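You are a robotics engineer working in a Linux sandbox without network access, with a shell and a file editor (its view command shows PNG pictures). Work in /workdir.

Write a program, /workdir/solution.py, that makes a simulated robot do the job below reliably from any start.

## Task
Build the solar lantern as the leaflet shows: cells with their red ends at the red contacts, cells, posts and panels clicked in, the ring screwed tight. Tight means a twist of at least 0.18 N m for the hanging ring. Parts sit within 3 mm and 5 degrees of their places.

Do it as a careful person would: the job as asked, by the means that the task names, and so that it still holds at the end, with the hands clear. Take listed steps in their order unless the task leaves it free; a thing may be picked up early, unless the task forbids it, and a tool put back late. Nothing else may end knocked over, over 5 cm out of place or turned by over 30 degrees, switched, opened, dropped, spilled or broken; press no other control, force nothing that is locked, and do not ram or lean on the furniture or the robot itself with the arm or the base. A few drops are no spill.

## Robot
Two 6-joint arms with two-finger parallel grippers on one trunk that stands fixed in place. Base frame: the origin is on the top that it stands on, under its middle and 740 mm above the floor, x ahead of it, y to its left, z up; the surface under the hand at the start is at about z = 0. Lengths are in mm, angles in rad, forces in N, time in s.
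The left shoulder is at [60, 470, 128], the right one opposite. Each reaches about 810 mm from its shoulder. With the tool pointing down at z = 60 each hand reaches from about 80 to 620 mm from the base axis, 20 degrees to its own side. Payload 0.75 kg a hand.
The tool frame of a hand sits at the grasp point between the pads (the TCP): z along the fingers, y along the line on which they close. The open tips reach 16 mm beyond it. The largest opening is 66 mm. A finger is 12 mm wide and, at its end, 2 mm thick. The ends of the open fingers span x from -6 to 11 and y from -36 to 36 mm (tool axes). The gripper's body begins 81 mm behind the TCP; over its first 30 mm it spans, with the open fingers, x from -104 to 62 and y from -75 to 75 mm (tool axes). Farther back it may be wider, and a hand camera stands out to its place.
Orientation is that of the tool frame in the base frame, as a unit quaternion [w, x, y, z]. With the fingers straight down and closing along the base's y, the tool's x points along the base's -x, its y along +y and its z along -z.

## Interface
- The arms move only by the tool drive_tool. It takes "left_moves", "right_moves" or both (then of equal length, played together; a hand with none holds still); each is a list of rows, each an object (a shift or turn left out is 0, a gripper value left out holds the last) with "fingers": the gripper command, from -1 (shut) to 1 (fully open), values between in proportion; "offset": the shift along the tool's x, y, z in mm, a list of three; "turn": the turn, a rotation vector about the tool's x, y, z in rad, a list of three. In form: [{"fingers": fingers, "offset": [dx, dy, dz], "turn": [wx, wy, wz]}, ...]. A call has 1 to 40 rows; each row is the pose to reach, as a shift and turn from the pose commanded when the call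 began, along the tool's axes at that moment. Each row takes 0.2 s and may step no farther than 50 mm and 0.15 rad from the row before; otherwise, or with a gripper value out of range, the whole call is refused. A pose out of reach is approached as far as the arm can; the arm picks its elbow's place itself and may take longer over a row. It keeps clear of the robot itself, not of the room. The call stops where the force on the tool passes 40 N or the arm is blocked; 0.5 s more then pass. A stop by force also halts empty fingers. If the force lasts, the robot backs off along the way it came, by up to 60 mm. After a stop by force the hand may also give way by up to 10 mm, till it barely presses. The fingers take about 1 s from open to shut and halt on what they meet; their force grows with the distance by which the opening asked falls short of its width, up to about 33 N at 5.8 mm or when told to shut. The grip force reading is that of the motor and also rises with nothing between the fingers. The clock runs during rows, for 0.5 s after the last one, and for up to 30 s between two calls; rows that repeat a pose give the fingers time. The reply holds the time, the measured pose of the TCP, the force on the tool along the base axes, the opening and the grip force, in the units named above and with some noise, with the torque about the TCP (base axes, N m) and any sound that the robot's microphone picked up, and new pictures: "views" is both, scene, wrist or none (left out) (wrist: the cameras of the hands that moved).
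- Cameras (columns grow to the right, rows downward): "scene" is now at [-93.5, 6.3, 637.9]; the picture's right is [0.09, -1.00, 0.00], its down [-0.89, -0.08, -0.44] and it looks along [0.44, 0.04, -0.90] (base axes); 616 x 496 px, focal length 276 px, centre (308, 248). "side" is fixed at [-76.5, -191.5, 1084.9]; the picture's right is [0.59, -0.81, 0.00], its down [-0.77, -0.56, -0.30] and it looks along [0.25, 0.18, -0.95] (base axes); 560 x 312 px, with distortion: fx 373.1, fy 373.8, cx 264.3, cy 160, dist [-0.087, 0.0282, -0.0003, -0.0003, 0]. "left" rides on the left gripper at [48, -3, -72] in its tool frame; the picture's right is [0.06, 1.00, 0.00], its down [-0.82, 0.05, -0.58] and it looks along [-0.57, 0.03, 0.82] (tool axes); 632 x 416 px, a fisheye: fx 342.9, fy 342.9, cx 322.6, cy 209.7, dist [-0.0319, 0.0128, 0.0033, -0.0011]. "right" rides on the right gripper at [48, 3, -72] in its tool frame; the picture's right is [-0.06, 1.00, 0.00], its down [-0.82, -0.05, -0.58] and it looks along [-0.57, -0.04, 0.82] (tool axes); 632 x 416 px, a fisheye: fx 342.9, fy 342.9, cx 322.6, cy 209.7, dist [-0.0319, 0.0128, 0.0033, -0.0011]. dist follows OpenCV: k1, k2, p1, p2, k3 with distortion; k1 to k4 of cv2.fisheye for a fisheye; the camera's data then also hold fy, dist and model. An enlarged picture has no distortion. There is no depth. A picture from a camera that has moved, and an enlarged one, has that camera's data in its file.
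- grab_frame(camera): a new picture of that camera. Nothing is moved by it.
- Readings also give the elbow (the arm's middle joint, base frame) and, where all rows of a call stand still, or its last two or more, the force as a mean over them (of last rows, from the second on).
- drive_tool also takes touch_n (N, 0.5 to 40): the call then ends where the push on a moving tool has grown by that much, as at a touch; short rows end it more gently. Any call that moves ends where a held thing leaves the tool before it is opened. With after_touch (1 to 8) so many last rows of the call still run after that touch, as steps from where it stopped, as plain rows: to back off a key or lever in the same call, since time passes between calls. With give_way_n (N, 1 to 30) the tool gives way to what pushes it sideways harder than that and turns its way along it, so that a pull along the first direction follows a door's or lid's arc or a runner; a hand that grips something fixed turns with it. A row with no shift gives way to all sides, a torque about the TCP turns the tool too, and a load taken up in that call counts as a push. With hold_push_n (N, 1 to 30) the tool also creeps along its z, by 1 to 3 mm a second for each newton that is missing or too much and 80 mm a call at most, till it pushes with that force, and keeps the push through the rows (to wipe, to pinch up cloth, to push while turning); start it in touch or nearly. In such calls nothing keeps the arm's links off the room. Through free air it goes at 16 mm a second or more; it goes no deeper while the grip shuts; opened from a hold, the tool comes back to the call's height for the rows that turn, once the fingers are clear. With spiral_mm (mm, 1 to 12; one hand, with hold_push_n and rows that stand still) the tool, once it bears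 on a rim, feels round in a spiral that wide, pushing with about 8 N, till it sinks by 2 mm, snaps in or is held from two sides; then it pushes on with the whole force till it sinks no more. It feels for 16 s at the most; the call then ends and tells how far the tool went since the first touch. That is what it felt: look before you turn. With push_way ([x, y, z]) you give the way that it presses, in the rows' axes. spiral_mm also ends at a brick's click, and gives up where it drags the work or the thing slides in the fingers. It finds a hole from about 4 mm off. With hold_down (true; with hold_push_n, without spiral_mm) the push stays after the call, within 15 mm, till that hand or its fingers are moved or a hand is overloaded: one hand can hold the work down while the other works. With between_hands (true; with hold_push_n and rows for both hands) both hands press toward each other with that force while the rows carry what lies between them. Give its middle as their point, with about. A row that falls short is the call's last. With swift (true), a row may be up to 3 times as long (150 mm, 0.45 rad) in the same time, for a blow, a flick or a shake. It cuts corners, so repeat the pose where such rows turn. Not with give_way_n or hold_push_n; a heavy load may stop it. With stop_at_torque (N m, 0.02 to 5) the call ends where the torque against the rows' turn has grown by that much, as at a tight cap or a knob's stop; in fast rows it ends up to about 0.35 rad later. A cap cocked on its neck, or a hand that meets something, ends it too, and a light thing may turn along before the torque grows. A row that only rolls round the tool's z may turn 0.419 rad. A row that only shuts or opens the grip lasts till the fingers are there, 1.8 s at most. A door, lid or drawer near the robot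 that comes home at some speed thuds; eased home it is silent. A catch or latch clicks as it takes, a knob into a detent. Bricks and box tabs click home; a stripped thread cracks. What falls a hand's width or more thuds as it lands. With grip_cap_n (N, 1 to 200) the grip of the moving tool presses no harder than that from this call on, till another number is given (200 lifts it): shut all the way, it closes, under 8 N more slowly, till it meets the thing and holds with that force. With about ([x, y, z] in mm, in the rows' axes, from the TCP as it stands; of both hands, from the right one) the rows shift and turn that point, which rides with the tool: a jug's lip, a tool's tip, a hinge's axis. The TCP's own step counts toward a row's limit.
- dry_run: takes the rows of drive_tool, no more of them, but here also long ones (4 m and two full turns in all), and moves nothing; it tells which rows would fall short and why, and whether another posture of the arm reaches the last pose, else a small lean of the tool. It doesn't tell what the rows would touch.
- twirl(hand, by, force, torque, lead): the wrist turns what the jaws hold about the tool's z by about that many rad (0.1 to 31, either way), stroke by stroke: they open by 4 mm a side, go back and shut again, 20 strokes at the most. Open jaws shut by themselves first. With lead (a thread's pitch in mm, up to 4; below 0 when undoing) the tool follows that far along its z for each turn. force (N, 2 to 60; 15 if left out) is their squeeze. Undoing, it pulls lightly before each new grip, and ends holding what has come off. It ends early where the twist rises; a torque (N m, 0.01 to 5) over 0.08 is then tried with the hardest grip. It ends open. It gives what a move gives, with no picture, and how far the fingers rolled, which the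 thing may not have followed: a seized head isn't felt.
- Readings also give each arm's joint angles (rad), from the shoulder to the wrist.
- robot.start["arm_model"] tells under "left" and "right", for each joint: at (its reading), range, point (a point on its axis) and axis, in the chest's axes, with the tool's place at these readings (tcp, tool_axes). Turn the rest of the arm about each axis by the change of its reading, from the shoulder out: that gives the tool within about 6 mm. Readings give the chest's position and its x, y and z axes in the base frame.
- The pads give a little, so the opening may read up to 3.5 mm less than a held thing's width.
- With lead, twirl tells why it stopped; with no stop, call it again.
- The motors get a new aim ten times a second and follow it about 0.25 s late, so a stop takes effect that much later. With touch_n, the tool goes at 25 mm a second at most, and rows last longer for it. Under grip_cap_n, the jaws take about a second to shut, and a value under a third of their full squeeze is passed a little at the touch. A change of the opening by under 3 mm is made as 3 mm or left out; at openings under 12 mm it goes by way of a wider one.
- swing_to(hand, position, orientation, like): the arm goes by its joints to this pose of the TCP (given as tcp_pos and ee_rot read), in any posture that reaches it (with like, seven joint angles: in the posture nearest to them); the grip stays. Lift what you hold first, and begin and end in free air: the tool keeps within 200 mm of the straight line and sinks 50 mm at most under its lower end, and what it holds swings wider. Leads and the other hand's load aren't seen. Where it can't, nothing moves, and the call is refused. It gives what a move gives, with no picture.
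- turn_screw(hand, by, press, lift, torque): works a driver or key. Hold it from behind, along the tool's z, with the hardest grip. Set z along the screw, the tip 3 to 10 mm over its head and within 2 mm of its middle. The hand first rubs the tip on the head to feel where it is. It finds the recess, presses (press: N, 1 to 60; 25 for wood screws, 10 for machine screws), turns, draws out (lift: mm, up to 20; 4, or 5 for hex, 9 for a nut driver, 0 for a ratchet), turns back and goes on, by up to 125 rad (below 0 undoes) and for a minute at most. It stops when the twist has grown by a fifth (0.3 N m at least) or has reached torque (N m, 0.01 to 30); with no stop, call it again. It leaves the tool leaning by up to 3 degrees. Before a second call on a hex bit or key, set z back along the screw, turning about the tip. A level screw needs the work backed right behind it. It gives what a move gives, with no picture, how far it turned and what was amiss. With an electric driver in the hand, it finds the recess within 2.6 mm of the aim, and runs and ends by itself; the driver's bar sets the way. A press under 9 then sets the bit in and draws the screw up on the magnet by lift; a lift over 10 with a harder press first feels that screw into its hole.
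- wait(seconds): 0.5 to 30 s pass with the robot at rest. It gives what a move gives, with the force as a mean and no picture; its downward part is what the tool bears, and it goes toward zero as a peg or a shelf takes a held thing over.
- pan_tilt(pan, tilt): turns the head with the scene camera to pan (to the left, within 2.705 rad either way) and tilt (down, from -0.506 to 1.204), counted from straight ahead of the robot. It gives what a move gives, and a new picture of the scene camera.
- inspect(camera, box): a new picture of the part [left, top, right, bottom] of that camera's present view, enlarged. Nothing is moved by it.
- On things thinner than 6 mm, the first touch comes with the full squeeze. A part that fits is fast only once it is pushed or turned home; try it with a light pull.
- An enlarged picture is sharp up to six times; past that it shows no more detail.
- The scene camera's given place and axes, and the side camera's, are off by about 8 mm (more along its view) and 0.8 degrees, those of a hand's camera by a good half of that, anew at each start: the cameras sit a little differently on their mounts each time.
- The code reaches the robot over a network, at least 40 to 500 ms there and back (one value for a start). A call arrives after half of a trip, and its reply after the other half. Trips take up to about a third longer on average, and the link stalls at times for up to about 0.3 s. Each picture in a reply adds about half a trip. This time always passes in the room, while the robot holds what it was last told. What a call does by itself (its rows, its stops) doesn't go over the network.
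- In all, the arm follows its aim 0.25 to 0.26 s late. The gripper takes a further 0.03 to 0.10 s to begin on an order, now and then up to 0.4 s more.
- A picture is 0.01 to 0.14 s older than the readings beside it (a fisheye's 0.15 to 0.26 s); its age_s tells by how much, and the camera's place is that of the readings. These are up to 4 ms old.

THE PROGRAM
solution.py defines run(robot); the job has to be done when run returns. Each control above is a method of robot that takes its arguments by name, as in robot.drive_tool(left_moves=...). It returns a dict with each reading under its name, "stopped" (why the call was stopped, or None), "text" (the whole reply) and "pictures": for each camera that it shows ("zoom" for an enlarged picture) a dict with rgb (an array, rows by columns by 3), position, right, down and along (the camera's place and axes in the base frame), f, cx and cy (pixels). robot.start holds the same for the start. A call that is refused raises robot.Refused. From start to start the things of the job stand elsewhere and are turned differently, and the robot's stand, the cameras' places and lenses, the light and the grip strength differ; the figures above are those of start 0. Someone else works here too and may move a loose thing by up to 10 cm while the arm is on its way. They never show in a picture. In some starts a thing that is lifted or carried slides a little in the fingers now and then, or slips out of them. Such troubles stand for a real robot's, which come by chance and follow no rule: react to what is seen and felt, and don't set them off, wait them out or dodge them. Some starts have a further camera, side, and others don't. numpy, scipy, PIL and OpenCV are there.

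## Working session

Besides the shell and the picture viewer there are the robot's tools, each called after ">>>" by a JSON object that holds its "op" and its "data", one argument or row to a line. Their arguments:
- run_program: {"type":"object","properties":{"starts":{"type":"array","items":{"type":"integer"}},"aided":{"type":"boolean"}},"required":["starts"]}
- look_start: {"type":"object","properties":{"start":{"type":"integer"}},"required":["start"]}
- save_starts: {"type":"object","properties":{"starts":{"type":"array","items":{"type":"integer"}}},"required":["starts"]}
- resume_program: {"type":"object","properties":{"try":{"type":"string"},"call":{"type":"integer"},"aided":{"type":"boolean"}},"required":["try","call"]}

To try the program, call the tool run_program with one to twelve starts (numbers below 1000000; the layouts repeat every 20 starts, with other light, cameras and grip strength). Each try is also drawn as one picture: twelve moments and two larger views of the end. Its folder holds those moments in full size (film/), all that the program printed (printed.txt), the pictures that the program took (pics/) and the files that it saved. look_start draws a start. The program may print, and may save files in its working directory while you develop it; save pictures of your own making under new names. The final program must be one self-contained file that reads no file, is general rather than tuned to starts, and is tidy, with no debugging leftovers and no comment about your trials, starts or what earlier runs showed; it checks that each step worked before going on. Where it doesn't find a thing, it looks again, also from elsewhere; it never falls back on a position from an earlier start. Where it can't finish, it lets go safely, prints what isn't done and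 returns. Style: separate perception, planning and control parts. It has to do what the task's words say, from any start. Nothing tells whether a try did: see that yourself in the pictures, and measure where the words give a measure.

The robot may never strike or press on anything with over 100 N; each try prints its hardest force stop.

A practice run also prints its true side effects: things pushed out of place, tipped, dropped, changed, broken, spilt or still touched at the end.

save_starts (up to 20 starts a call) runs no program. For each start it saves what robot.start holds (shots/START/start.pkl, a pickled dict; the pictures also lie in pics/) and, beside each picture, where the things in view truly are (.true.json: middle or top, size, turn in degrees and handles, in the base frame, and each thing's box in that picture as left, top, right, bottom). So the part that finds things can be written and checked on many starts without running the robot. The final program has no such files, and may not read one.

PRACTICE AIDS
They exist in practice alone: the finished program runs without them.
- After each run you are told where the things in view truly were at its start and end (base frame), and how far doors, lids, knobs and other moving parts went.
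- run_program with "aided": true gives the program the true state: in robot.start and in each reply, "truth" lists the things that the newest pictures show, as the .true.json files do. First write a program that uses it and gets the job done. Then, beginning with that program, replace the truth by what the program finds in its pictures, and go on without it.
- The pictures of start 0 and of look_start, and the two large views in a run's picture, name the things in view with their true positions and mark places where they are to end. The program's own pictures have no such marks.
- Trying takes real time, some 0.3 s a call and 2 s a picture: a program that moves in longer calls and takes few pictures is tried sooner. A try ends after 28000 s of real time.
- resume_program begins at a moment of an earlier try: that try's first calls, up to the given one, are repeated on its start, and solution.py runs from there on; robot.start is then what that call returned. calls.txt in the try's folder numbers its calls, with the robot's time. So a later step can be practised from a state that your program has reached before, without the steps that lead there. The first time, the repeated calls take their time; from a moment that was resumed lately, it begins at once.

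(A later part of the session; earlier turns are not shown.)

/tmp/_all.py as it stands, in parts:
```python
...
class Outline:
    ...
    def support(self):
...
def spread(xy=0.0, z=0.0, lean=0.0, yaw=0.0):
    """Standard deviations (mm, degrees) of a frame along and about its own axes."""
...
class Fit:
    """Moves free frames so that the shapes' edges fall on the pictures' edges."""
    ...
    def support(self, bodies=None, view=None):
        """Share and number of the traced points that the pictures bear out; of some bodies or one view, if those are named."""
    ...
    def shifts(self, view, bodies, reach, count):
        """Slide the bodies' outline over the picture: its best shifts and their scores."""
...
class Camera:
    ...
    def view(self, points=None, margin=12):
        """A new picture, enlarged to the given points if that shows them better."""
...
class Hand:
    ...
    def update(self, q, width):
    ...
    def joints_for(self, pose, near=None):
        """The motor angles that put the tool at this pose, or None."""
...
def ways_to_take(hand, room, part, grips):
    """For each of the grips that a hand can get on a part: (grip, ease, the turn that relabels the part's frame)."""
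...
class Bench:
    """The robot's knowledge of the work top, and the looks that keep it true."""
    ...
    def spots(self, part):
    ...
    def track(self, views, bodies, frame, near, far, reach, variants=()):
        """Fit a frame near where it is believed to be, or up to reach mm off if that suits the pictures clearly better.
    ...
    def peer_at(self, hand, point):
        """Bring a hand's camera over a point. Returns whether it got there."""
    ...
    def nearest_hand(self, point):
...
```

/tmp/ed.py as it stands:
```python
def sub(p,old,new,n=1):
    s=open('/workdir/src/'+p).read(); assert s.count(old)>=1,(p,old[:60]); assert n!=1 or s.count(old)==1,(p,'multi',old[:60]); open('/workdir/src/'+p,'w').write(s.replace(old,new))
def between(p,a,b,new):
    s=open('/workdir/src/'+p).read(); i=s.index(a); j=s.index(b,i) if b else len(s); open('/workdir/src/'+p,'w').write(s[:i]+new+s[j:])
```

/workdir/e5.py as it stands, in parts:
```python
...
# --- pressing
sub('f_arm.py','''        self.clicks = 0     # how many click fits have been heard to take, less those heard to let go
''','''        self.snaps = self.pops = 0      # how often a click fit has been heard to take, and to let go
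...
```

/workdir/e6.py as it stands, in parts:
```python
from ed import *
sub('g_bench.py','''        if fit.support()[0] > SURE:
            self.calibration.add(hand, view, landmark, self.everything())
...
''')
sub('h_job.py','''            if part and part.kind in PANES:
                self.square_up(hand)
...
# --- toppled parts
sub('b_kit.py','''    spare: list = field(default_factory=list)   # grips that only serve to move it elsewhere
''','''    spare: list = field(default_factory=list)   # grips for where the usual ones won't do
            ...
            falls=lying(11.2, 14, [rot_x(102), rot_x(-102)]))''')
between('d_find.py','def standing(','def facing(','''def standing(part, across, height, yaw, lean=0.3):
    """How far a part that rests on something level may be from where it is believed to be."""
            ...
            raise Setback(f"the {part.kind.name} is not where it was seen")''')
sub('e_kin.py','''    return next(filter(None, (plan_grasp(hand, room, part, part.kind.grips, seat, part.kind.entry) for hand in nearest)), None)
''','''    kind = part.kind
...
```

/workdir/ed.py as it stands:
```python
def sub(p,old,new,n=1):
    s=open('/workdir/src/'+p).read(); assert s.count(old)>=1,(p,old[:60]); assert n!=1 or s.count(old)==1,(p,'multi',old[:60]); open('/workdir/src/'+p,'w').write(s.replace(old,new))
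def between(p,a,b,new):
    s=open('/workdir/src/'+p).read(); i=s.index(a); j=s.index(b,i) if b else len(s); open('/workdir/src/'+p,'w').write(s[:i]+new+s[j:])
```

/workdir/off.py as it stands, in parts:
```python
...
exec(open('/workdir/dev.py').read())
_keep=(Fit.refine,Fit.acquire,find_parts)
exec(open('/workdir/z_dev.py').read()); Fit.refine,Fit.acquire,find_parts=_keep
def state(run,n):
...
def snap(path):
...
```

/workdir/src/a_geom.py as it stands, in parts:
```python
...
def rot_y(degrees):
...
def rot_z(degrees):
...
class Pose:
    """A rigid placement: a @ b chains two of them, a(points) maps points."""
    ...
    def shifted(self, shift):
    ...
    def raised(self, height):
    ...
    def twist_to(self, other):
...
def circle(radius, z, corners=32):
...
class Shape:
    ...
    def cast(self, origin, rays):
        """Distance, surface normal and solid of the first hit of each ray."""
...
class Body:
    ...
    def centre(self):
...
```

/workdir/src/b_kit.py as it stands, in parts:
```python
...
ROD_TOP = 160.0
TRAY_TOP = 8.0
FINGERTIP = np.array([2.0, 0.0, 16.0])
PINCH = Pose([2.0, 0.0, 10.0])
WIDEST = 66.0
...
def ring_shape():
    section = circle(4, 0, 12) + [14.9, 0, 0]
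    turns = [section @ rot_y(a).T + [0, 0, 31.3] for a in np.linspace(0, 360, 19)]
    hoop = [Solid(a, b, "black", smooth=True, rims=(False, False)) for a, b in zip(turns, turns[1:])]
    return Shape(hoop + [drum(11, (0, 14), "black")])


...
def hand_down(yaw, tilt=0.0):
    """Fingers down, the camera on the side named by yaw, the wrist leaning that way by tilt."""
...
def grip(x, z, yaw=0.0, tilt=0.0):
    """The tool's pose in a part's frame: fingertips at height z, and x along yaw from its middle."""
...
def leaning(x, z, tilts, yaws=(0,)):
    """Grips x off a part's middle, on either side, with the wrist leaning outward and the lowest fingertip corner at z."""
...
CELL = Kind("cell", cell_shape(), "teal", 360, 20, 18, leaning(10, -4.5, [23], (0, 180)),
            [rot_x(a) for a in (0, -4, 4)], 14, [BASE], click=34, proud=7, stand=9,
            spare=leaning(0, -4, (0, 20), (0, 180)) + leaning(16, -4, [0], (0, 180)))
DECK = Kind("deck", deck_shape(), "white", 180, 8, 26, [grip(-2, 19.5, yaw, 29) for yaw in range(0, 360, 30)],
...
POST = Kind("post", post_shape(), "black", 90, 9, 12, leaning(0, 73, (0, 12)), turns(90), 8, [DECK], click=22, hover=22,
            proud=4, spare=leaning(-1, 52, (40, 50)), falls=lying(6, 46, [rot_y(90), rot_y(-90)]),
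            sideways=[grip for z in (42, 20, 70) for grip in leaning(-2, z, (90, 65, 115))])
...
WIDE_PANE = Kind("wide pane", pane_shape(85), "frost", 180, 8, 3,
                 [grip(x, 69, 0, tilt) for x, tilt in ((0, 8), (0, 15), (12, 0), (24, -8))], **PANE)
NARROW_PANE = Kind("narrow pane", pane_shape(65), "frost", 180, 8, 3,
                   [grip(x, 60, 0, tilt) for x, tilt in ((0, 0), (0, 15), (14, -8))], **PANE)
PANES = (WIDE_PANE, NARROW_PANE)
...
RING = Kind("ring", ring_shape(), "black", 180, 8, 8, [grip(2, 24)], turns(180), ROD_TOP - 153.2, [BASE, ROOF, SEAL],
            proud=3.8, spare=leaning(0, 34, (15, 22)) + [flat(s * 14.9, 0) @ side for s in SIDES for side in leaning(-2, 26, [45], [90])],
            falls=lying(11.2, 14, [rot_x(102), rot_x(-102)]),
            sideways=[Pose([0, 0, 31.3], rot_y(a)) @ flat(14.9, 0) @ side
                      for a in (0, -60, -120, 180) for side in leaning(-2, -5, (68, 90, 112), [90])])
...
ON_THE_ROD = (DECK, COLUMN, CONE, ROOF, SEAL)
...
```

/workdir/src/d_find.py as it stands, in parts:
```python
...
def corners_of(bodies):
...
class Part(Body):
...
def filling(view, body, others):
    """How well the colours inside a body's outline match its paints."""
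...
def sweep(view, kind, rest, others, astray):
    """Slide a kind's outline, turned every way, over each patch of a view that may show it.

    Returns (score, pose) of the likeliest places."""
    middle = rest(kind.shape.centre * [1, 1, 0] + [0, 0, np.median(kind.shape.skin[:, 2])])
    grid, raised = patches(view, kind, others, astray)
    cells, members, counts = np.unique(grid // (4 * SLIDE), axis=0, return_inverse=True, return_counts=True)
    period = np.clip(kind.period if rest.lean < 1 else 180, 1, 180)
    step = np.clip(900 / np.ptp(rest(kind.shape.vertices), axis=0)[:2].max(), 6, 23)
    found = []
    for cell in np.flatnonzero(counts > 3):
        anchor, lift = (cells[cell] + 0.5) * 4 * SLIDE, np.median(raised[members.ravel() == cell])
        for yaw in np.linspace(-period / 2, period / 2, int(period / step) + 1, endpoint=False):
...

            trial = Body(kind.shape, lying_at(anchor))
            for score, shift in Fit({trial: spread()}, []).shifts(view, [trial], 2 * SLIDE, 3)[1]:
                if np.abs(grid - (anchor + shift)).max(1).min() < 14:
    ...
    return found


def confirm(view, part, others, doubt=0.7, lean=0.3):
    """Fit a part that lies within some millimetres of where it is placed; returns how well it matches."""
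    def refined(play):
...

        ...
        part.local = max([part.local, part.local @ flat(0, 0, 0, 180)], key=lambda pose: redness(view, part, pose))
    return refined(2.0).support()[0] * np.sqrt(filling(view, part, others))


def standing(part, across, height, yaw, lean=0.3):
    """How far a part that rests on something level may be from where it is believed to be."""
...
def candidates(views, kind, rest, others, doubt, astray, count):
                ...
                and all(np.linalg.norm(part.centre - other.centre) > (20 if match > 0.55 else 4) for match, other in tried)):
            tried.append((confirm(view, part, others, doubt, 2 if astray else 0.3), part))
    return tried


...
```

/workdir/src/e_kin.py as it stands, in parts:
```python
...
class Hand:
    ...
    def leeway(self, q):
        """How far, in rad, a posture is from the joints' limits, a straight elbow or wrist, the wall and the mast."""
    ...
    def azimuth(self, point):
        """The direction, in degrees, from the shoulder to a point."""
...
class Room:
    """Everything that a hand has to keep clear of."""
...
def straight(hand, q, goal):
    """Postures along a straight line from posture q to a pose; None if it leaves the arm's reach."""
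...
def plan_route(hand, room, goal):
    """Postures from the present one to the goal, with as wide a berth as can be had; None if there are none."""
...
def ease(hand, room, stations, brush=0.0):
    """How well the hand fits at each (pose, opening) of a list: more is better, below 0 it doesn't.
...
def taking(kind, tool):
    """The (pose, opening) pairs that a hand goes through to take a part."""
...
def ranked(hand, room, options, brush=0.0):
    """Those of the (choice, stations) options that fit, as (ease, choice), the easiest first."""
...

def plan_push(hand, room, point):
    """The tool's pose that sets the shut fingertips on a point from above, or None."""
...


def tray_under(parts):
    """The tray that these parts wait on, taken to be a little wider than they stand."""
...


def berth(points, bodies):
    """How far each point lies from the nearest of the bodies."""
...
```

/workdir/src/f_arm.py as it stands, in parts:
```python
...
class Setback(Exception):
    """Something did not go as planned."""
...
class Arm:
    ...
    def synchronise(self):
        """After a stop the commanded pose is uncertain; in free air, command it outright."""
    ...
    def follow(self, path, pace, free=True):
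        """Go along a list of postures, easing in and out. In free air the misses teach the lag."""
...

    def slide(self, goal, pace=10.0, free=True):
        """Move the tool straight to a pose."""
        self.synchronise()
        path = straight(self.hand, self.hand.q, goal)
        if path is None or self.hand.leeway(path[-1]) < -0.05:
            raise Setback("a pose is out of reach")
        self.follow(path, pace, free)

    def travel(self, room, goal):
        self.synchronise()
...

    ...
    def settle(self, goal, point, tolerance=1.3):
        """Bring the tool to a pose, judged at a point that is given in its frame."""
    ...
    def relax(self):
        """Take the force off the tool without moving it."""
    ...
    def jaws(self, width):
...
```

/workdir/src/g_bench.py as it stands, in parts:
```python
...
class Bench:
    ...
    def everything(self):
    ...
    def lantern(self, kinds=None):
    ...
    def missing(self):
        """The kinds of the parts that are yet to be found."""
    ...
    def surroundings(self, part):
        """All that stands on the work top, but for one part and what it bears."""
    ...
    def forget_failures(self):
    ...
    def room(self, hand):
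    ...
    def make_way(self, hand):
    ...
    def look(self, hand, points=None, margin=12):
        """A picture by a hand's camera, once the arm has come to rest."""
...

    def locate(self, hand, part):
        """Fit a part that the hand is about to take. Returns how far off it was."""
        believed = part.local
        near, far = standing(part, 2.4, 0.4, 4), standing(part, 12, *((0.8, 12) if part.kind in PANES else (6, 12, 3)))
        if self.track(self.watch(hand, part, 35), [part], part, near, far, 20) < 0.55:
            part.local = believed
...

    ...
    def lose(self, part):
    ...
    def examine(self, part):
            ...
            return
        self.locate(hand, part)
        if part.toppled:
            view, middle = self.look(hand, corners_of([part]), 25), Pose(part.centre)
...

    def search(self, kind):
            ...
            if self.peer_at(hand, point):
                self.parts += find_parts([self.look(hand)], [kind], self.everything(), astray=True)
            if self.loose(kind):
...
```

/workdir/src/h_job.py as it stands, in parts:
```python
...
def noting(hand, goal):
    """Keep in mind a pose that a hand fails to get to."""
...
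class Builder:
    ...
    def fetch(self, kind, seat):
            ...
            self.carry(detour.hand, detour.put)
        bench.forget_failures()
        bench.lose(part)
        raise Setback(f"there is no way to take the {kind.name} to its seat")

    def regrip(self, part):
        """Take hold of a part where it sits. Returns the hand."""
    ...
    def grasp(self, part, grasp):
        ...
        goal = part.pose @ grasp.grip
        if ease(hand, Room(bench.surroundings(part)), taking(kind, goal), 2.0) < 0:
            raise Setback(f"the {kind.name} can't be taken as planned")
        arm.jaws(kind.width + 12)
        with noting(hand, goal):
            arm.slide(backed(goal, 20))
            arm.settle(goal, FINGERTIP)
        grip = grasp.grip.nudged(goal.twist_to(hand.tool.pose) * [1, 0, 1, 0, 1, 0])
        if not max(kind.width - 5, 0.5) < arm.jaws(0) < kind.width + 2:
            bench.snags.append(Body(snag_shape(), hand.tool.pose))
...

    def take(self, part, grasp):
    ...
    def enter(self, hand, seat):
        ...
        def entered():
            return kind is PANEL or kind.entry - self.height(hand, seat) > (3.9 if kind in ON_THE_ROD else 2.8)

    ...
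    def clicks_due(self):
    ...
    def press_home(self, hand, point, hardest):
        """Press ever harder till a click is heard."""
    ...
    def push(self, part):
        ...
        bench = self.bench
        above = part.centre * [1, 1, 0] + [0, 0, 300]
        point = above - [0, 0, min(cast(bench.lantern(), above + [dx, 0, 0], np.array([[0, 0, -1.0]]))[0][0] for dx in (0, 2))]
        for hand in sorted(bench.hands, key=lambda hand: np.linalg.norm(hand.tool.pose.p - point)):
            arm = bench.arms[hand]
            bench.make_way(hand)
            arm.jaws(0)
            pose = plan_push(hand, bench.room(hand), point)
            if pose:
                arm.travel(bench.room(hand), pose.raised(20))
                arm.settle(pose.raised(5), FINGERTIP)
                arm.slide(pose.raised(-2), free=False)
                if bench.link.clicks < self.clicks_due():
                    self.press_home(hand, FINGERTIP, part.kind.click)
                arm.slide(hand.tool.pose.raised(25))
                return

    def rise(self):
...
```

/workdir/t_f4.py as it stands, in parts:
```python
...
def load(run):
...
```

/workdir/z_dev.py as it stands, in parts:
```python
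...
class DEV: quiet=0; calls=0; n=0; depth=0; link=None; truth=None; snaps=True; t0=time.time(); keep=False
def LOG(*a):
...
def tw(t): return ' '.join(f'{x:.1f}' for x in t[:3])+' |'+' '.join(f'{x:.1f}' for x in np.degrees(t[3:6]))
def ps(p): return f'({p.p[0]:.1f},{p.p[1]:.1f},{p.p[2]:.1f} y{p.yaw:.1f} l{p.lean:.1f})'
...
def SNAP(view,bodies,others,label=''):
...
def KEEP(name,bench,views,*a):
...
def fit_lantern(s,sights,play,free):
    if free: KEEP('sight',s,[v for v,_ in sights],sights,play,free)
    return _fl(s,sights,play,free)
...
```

```bash
cd /workdir && cp -r src src_bak_044 && cat t_plan.py | head -30 && cat > /tmp/p.py <<'E'
from ed import *
sub('b_kit.py',"for x, tilt in ((0, 8), (0, 15), (12, 0), (24, -8))]","for x, tilt in ((8, 3), (14, 7), (22, 14), (24, -8))]")
sub('b_kit.py',"for x, tilt in ((0, 0), (0, 15), (14, -8))]","for x, tilt in ((0, 0), (8, 12), (14, -8))]")
sub('b_kit.py',"spare=leaning(0, -4, (0, 20), (0, 180)) + leaning(16, -4, [0], (0, 180)))","spare=leaning(0, -4, (0, 20), (0, 180)) + leaning(16, -4, [0], (0, 180)) + leaning(24, -4, (0, 12), (0, 180)))")
sub('h_job.py',"(3.9 if kind in ON_THE_ROD else 2.8)","(2.8 if kind in (CELL, POST, RING) else 3.9)")
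# finder
sub('d_find.py',"Fit({trial: spread()}, []).shifts(","Fit({trial: spread()}, others if lift else []).shifts(")
sub('d_find.py',"""    return refined(2.0).support()[0] * np.sqrt(filling(view, part, others))""","""    share, count = refined(2.0).support()
    return share * min(1.0, count / 15) * np.sqrt(filling(view, part, others))""")
sub('d_find.py',"confirm(view, part, others, doubt, 2 if astray else 0.3)","confirm(view, part, others, doubt, 5 if astray else 0.3)")
sub('g_bench.py',"""    def locate(self, hand, part):
        \"\"\"Fit a part that the hand is about to take. Returns how far off it was.\"\"\"
        believed = part.local
        near, far = standing(part, 2.4, 0.4, 4), standing(part, 12, *((0.8, 12) if part.kind in PANES else (6, 12, 3)))
""","""    def locate(self, hand, part, lean=3):
        \"\"\"Fit a part that the hand is about to take, and that may lean by some degrees. Returns how far off it was.\"\"\"
        believed = part.local
        near, far = standing(part, 2.4, 0.4, 4), standing(part, 12, *((0.8, 12) if part.kind in PANES else (3 + lean, 12, lean)))
""")
sub('g_bench.py',"        self.locate(hand, part)\n        if part.toppled:","        self.locate(hand, part, 10)\n        if part.toppled:")
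sub('g_bench.py',"find_parts([self.look(hand)], [kind], self.everything(), astray=True)","find_parts([self.look(hand)], self.missing(), self.everything(), astray=True)")
# drag
between('e_kin.py',"def plan_push(","def tray_under(",'''def summit(bodies, point):
    """The highest point of the bodies that lies straight over or under a point, or beside it by 2 mm; None if there is none."""
    above = point * [1, 1, 0] + [0, 0, 300]
    depth = min(cast(bodies, above + [dx, 0, 0], np.array([[0, 0, -1.0]]))[0][0] for dx in (0, 2))
    return above - [0, 0, depth] if depth < 300 else None


def plan_push(hand, room, point, way=np.zeros(3)):
    """The tool's pose that sets the shut fingertips on a point from above, with room to go some way from there; or None."""
    for tilt in (0, 12, 24):
        leans = [rot_z(a) @ rot_y(tilt) @ rot_z(-a) for a in range(0, 360, 45 if tilt else 360)]
        poses = [Pose(point, lean) @ grip(0, 0, hand.azimuth(point) + yaw) for lean in leans for yaw in range(0, 360, 45)]
        options = [(pose, [(pose.raised(6), 0), (pose.raised(20), 0), (pose.raised(6).shifted(way), 0)]) for pose in poses]
        for _, pose in ranked(hand, room, options, -2.5)[:3]:
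            if plan_route(hand, room, pose.raised(20)):
                return pose
    return None


def ways_to_drag(part, bodies):
    """The shifts along the work top that take a part past the bodies; first those that leave a hand the most room over it."""
    skin = part.pose(part.shape.skin[::3]) + [0, 0, 2]
    least = min(3.0, berth(skin, bodies).min() - 1)
    ways = [way for way in circle(60, 0, 16) if 70 < (part.centre + way)[0] < 310
            and all(berth(skin + share * way, bodies).min() > least for share in (0.3, 0.65, 1))]
    return sorted(ways, key=lambda way: -berth(part.centre + way + [[0, 0, 20], [0, 0, 90]], bodies).sum())


''')
sub('h_job.py',"""        above = part.centre * [1, 1, 0] + [0, 0, 300]
        point = above - [0, 0, min(cast(bench.lantern(), above + [dx, 0, 0], np.array([[0, 0, -1.0]]))[0][0] for dx in (0, 2))]
        for hand in sorted(bench.hands, key=lambda hand: np.linalg.norm(hand.tool.pose.p - point)):
            arm = bench.arms[hand]
            bench.make_way(hand)
            arm.jaws(0)
            pose = plan_push(hand, bench.room(hand), point)
            if pose:
                arm.travel(bench.room(hand), pose.raised(20))
                arm.settle(pose.raised(5), FINGERTIP)
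                arm.slide(pose.raised(-2), free=False)
                if bench.link.clicks < self.clicks_due():
                    self.press_home(hand, FINGERTIP, part.kind.click)
                arm.slide(hand.tool.pose.raised(25))
                return
""","""        hand = self.touch(summit(bench.lantern(), part.centre))
        if hand:
            if bench.link.clicks < self.clicks_due():
                self.press_home(hand, FINGERTIP, part.kind.click)
            bench.arms[hand].slide(hand.tool.pose.raised(25))

    def drag(self, part):
        \"\"\"Draw a part that lies in a tight corner into the open, with the shut fingertips on it or in its hollow.\"\"\"
        bench = self.bench
        point = summit([part], part.centre)
        if point is None:
            point = np.r_[part.centre[:2], corners_of([part])[:, 2].min() + 3]
        for way in ways_to_drag(part, bench.surroundings(part) + bench.trays)[:4]:
            hand = self.touch(point, way)
            if hand:
                bench.arms[hand].drag(way)
                bench.arms[hand].slide(hand.tool.pose.raised(25))
                return

    def touch(self, point, way=np.zeros(3)):
        \"\"\"Set the shut fingertips of a hand on a point, with room to go some way from there. Returns the hand, or None.\"\"\"
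        bench = self.bench
        for hand in sorted(bench.hands, key=lambda hand: np.linalg.norm(hand.tool.pose.p - point)):
            arm = bench.arms[hand]
            bench.make_way(hand)
            arm.jaws(0)
            pose = plan_push(hand, bench.room(hand), point, way)
            if pose:
                arm.travel(bench.room(hand), pose.raised(20))
                arm.settle(pose.raised(5), FINGERTIP)
                arm.slide(pose.raised(-2), free=False)
                return hand
        return None
""")
sub('f_arm.py',"""    def travel(self, room, goal):""","""    def drag(self, way):
        \"\"\"Move the tool some way along what it touches, bearing lightly on it.\"\"\"
        start = self.hand.tool.pose.raised(-2.5)
        self.slide(start.shifted(way), 6.0, free=False, via=[start])
        self.relax()

    def travel(self, room, goal):""")
sub('f_arm.py',"""    def slide(self, goal, pace=10.0, free=True):
        \"\"\"Move the tool straight to a pose.\"\"\"
        self.synchronise()
        path = straight(self.hand, self.hand.q, goal)
        if path is None or self.hand.leeway(path[-1]) < -0.05:
            raise Setback("a pose is out of reach")
        self.follow(path, pace, free)
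""","""    def slide(self, goal, pace=10.0, free=True, via=()):
        \"\"\"Move the tool straight to a pose, by way of others if those are named.\"\"\"
        self.synchronise()
        path = [self.hand.q]
        for pose in [*via, goal]:
            leg = straight(self.hand, path[-1], pose)
            if leg is None or self.hand.leeway(leg[-1]) < -0.05:
                raise Setback("a pose is out of reach")
            path += leg[1:]
        self.follow(path, pace, free)
""")
sub('h_job.py',"""        bench.forget_failures()
        bench.lose(part)
        raise Setback(f"there is no way""","""        bench.forget_failures()
        bench.lose(part)
        if self.setbacks and kind not in PANES:
            self.drag(part)
        raise Setback(f"there is no way""")
sub('h_job.py',"""        if ease(hand, Room(bench.surroundings(part)), taking(kind, goal), 2.0) < 0:
            raise Setback(f"the {kind.name} can't be taken as planned")
        arm.jaws(kind.width + 12)
        with noting(hand, goal):
""","""        with noting(hand, goal):
            if ease(hand, Room(bench.surroundings(part)), taking(kind, goal), 2.0) < 0:
                raise Setback(f"the {kind.name} can't be taken as planned")
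            arm.jaws(kind.width + 12)
""")
E
python3 /tmp/p.py; grep -n "def circle" -A4 src/a_geom.py
python3 - <<'E'
s=open('/workdir/z_dev.py').read()
if 'KEEP_find' not in s:
    s+='''
_find=find_parts  # KEEP_find
def find_parts(views,kinds,others,*a,**k):
    if k.get('astray') and kinds: KEEP('find',DEV.bench,views,views,kinds,others)
    return _find(views,kinds,others,*a,**k)
'''
    s=s.replace("if free: KEEP('sight'","if free or any(h.load and h.load.kind in PANES for h in s.hands): KEEP('sight'")
    s+='''
_me=match_ends
def match_ends(view,pane,frame):
    KEEP('ends',DEV.bench,[view],view,pane,frame); b=frame.local; _me(view,pane,frame); LOG('ends',tw(b.twist_to(frame.local)))
'''
    open('/workdir/z_dev.py','w').write(s)
E
sed -i 's/_keep=(Fit.refine,Fit.acquire,find_parts)/_keep=(Fit.refine,Fit.acquire,find_parts,match_ends)/; s/Fit.refine,Fit.acquire,find_parts=_keep/Fit.refine,Fit.acquire,find_parts,match_ends=_keep/' off.py
```

```text
exec(open('/workdir/dev.py').read())
NAMES={BASE:'lantern base',DECK:'lantern deck',ROOF:'lantern roof',COLUMN:'led column',CONE:'mirror cone',SEAL:'red seal',CELL:'lantern cell',POST:'corner post',WIDE_PANE:'wide frosted pane',NARROW_PANE:'narrow frosted pane',RING:'ring',PANEL:'panel'}
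def world(st):
    S=pickle.load(open(f'shots/{st}/start.pkl','rb')); T=json.load(open(glob.glob(f'shots/{st}/pics/*scene.true.json')[0])); T=T['things'] if isinstance(T,dict) else T
    T=T+[dict(name='ring',centre=[75,-330,0],yaw=-90),dict(name='panel',centre=[22,-192,0],yaw=-90),dict(name='panel',centre=[22,-308,0],yaw=-90)]
    parts=[Part(k,flat(*x['centre'][:2],k.rest,x['yaw'])) for k in NAMES for x in T if x['name']==NAMES[k]]
    return [Hand(s,S) for s in('left','right')],parts
if __name__=='__main__':
  for arg in sys.argv[1:]:
    st,*at=map(int,arg.split(','))
    hands,parts=world(st); base=parts[0]; fix=[Body(foot_shape(),Pose(h.foot)) for h in hands]+[Body(mast_shape(),flat(22,0)),Body(leaflet_shape(),flat(345,0))]
    if at: base.local=flat(at[0],at[1],1,at[2] if len(at)>2 else base.pose.yaw)
    out=[]; t=time.time()
    for kind,seat in STEPS:
        part=min([p for p in parts if p.kind is kind and p.parent is None],key=lambda p:abs(p.pose.p[1]))
        room=Room([p for p in parts+fix if p is not part])
        if kind is RING: part.local=flat(110,-70,0,-90)
        g=plan_fitting(hands,room,part,base.pose@seat)
        if g:
            q=g.hand.joints_for((g.put@g.grip).raised(kind.entry+3))
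            out.append(f'{kind.name[:2]}{g.hand.side[0]}{q[2]:.1f}')
        else: out.append('NONE-'+kind.name[:3])
        part.parent=base; part.local=seat
    print(st,ps(base.pose),' '.join(out),f'{time.time()-t:.0f}s')
140:def circle(radius, z, corners=32):
141-    a = np.arange(corners) * 2 * np.pi / corners
142-    return np.c_[radius * np.cos(a), radius * np.sin(a), np.full(corners, float(z))]
143-
144-
```

```bash
cd /workdir && cat > /tmp/p.py <<'E'
from ed import *
sub('b_kit.py',"TRAY_TOP = 8.0\n","TRAY_TOP = 8.0\nHOOP = np.array([0, 0, 31.3])   # the middle of the ring's hoop\n")
sub('b_kit.py',"section @ rot_y(a).T + [0, 0, 31.3]","section @ rot_y(a).T + HOOP")
sub('b_kit.py',"Pose([0, 0, 31.3], rot_y(a))","Pose(HOOP, rot_y(a))")
sub('h_job.py',"""        point = summit([part], part.centre)
        if point is None:
            point = np.r_[part.centre[:2], corners_of([part])[:, 2].min() + 3]
""","""        middle = part.pose(HOOP) if part.kind is RING else part.centre
        point = summit([part], middle)
        if point is None:
            point = np.r_[middle[:2], corners_of([part])[:, 2].min() + 3]
""")
E
python3 /tmp/p.py; cat > t_c.py <<'E'
exec(open('/workdir/off.py').read())
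LOG=lambda *a:None
for r,n,step in (('044_start81','0163_track_cell',0),('044_start79','0849_track_ring',15),('044_start84','0958_track_ring',15),('044_start83','0970_track_ring',15)):
    b,views,bodies,frame,*a=snap(glob.glob(f'runs/{r}*/k/{n}.pkl')[0])
    b.track(views,bodies,frame,*a); part=bodies[0]; kind=part.kind
    room=Room(b.surroundings(part)); print(r,ps(part.pose),'base',ps(b.base.pose),'spots',len(b.spots(part)))
    for h in b.hands:
        h.failures=[]; h.update(h.joints_for(Pose(h.foot*[0,.9,0]+[340,0,240],hand_down(180))),0)
        print(h.side,[len(ways_to_take(h,room,part,g)) for g in (kind.grips,kind.spare,kind.sideways)])
    middle = part.pose(HOOP) if part.kind is RING else part.centre
    point = summit([part], middle)
    if point is None: point = np.r_[middle[:2], corners_of([part])[:, 2].min() + 3]
    ws=ways_to_drag(part,b.surroundings(part)+b.trays); print(point,len(ws))
    for w in ws[:4]:
        t=time.time(); ps_=[plan_push(h,b.room(h),point,w) for h in b.hands]; print(w,[p and ps(p) for p in ps_],round(time.time()-t))
E
python3 t_c.py; (python3 t_plan.py 0,205,25 1,205,25 2,205,25 3,205,25,-53 4,205,25,-110 & python3 t_plan.py 5,205,25,-70 6,205,25,-100 7,215,15,-60 8,195,35,-107 9,216,25,-90; wait)
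```

```text
044_start81 (149.6,91.2,9.9 y13.2 l0.7) base (205.5,24.9,1.1 y-77.2 l0.1) spots 39
left [0, 4, 0]
right [0, 2, 0]
[149.05  91.05  18.94] 8
[-55.43  22.96   0.  ] ['(149.5,89.1,34.9 y103.2 l180.0)', '(151.0,90.7,34.9 y171.0 l180.0)'] 1
[-60.   0.   0.] ['(149.5,89.1,34.9 y103.2 l180.0)', '(151.7,90.7,34.8 y-99.6 l168.0)'] 1
[-55.43 -22.96   0.  ] ['(149.5,89.1,34.9 y103.2 l180.0)', '(149.4,93.0,34.9 y-99.0 l180.0)'] 1
[-42.43  42.43   0.  ] ['(149.5,89.1,34.9 y103.2 l180.0)', '(149.4,89.7,35.0 y-99.2 l168.0)'] 1
044_start79 (96.5,-34.1,13.0 y-67.1 l103.0) base (216.4,25.1,1.0 y-88.7 l0.2) spots 37
left [0, 0, 0]
right [0, 0, 0]
[124.32 -21.6    1.47] 8
[-22.96 -55.43   0.  ] [None, None] 1
[-22.96  55.43   0.  ] [None, None] 2
[-42.43 -42.43   0.  ] [None, None] 1
[ 0. 60.  0.] [None, None] 2
044_start84 (86.3,-27.1,14.0 y-3.4 l102.3) base (206.2,26.3,0.6 y-88.9 l0.2) spots 30
left [0, 0, 0]
right [0, 0, 0]
[87.56  3.46  3.09] 7
[ -0. -60.   0.] [None, None] 1
[ 0. 60.  0.] ['(85.6,9.9,17.8 y3.1 l156.0)', None] 2
[ 22.96 -55.43   0.  ] [None, None] 1
[22.96 55.43  0.  ] ['(85.6,9.9,17.8 y3.1 l156.0)', None] 2
044_start83 (78.4,-56.3,13.1 y-101.3 l103.4) base (204.1,27.2,0.5 y-93.3 l0.3) spots 39
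left [0, 0, 0]
right [0, 0, 2]
[ 48.51 -50.48   1.5 ] 7
[ 55.43 -22.96   0.  ] [None, '(50.5,-53.8,17.2 y-178.5 l168.0)'] 1
[ 42.43 -42.43   0.  ] [None, '(50.5,-53.8,17.2 y-178.5 l168.0)'] 1
[ 22.96 -55.43   0.  ] [None, '(50.5,-53.8,17.2 y-178.5 l168.0)'] 1
[55.43 22.96  0.  ] [None, None] 1
5 (205,25,1 y-70) cel1.9 cel0.8 der1.5 LEr1.0 mir1.2 pol1.0 pol1.0 pol1.6 pol1.5 wil1.2 wil1.2 nal0.7 nal1.4 ror1.1 ser1.2 NONE-rin sor1.2 sor1.6 9s
6 (205,25,1 y-100) cel1.8 cel1.0 der1.1 LEr1.0 mir1.2 pol0.9 pol1.2 pol1.4 pol1.6 wil1.1 wil1.3 nal0.8 nal1.3 ror1.1 ser1.2 rir0.7 sor1.4 sor1.6 10s
7 (215,15,1 y-60) cel1.9 NONE-cel der1.5 LEr1.1 mir1.2 pol1.0 pol0.9 pol1.5 pol1.4 wil1.1 wil1.1 nal0.6 nal1.3 ror1.2 ser1.2 rir0.8 sor1.2 sor1.6 9s
8 (195,35,1 y-107) cel1.8 cel1.2 der1.2 LEr1.0 mir1.1 pol1.0 pol1.3 pol1.5 pol1.7 wil1.1 wil1.3 nal0.9 nal1.4 ror1.1 ser1.2 ril1.2 sor1.4 sor1.6 16s
9 (216,25,1 y-90) cel1.8 cel0.9 der1.0 LEr1.0 mir1.2 pol0.9 pol1.1 pol1.5 pol1.6 wil1.1 wil1.2 nal0.7 nal1.3 ror1.1 ser1.2 ril1.1 sor1.3 sor1.6 10s
0 (205,25,1 y-71) cel1.9 cel0.9 der1.5 LEr1.0 mir1.2 pol1.0 pol1.0 pol1.6 pol1.5 wil1.2 wil1.2 nal0.7 nal1.4 ror1.1 ser1.2 NONE-rin sor1.2 sor1.6 9s
1 (205,25,1 y-77) cel1.9 cel0.9 der1.4 LEr1.1 mir1.2 pol1.0 pol1.0 pol1.5 pol1.6 wil1.2 wil1.2 nal0.7 nal1.4 ror1.1 ser1.2 rir0.7 sor1.3 sor1.6 12s
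2 (205,25,1 y-110) cel1.7 cel1.1 der1.2 LEr1.0 mir1.2 pol0.9 pol1.2 pol1.4 pol1.6 wil1.0 wil1.3 nal0.8 nal1.3 ror1.1 ser1.2 rir0.7 sor1.4 sor1.6 10s
3 (205,25,1 y-53) cel2.0 cel0.8 der1.5 LEr1.0 mir1.2 pol1.1 pol1.0 pol1.6 pol1.5 wil1.2 wil1.1 nal0.8 nal1.4 ror1.1 ser1.2 rir0.7 sor1.1 sor1.5 13s
4 (205,25,1 y-110) cel1.7 cel1.1 der1.2 LEr1.0 mir1.2 pol0.9 pol1.2 pol1.4 pol1.6 wil1.0 wil1.3 nal0.8 nal1.3 ror1.1 ser1.2 rir0.7 sor1.4 sor1.6 10s
```

```bash
cd /workdir && cat > /tmp/p.py <<'E'
from ed import *
sub('e_kin.py',"    for tilt in (0, 12, 24):\n        leans","    for tilt in (0, 12, 24, 36):\n        leans")
E
python3 /tmp/p.py; sed -i 's/^    ws=ways_to_drag/    b.lose(part); ws=ways_to_drag/' t_c.py; python3 t_c.py | tail -24; cat build.py; grep -n "STEP 4r1\|STEP 15r1\|STEP 0r1" runs/044_start{74,75,82,78,79,81,83,84}/log.txt
```

```text
044_start79 (96.5,-34.1,13.0 y-67.1 l103.0) base (216.4,25.1,1.0 y-88.7 l0.2) spots 37
left [0, 0, 0]
right [0, 0, 0]
[124.32 -21.6    1.47] 8
[-22.96 -55.43   0.  ] [None, '(122.3,-24.7,17.2 y-8.0 l168.0)'] 2
[-22.96  55.43   0.  ] [None, None] 2
[-42.43 -42.43   0.  ] [None, '(122.3,-24.7,17.2 y-8.0 l168.0)'] 2
[ 0. 60.  0.] [None, None] 2
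044_start84 (86.3,-27.1,14.0 y-3.4 l102.3) base (206.2,26.3,0.6 y-88.9 l0.2) spots 30
left [0, 0, 0]
right [0, 0, 0]
[87.56  3.46  3.09] 7
[ -0. -60.   0.] [None, '(88.4,-0.2,18.8 y41.7 l168.0)'] 1
[ 0. 60.  0.] ['(85.6,9.9,17.8 y3.1 l156.0)', None] 2
[ 22.96 -55.43   0.  ] [None, None] 2
[22.96 55.43  0.  ] ['(85.6,9.9,17.8 y3.1 l156.0)', None] 2
044_start83 (78.4,-56.3,13.1 y-101.3 l103.4) base (204.1,27.2,0.5 y-93.3 l0.3) spots 39
left [0, 0, 0]
right [0, 0, 2]
[ 48.51 -50.48   1.5 ] 7
[ 55.43 -22.96   0.  ] [None, '(52.8,-52.8,16.9 y-177.8 l168.0)'] 1
[ 42.43 -42.43   0.  ] ['(53.7,-51.9,16.7 y46.3 l156.0)', '(52.8,-52.8,16.9 y-177.8 l168.0)'] 1
[ 22.96 -55.43   0.  ] ['(53.7,-51.9,16.7 y46.3 l156.0)', '(52.8,-52.8,16.9 y-177.8 l168.0)'] 1
[55.43 22.96  0.  ] ['(53.0,-57.0,15.6 y86.1 l156.0)', '(50.5,-56.9,16.1 y-178.6 l156.0)'] 1
import glob,sys,base64,zlib,re,pickletools
src=''.join(open(f).read() for f in sorted(glob.glob('/workdir/src/[a-y]_*.py')))
for extra in sys.argv[1:]:
    if '=' in extra: src+='\n'+extra+'\n'
    elif ':' in extra:
        run,step=extra.split(':'); d=glob.glob(f'/workdir/runs/{run}*')[0]
        src+='\nSTATE='+repr(base64.b85encode(zlib.compress(open(f'{d}/state{step}.pkl','rb').read())))+'\n'
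        print(d,[l for l in open(d+'/log.txt') if f'=== STEP {step} ' in l or 'end call' in l])
    else: src+='\n\n'+open('/workdir/'+extra).read()
open('/workdir/solution.py','w').write(src)
compile(src,'solution.py','exec'); print(len(src.splitlines()),'lines')
runs/044_start74/log.txt:309:[320 496s] === STEP 4r1 call 320
runs/044_start75/log.txt:292:[301 471s] === STEP 4r1 call 301
runs/044_start82/log.txt:96:[127 264s] === STEP 0r1 call 127
runs/044_start82/log.txt:382:[343 619s] === STEP 4r1 call 343
runs/044_start78/log.txt:986:[881 1513s] === STEP 15r1 call 881
runs/044_start79/log.txt:956:[810 1237s] === STEP 15r1 call 810
runs/044_start81/log.txt:98:[128 236s] === STEP 0r1 call 128
runs/044_start83/log.txt:1079:[932 1448s] === STEP 15r1 call 932
runs/044_start84/log.txt:1034:[919 1431s] === STEP 15r1 call 919
```

```bash
cd /workdir && cat > x_pd.py <<'E'
DROPS=(random.choice([0,1]),4,random.choice([10,11,11,12,12])); ROWS=(4,19)
_search=Bench.search
def search(b,kind):
    if kind not in PANES: return _search(b,kind)
    T=DEV.truth or []; T=T['things'] if isinstance(T,dict) else T
    c=[x for x in T if kind.name.split()[0] in x['name'] and x['tilt']>5]
    LOG('PANE',c)
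    p=np.array(c[0]['centre'],float) if c else b.lost[kind]
    vs=[b.scene.view(p+circle(70,0))]
    h=b.nearest_hand(p)
    if b.peer_at(h,p): vs.append(b.look(h))
    for v in vs: SNAP(v,[],[],'pane')
    KEEP('flat',b,vs,vs,c)
    raise Stop
Bench.search=search
E
python3 build.py z_dev.py x_job.py x_drop.py x_pd.py STOP=13
```

```text
2808 lines
```

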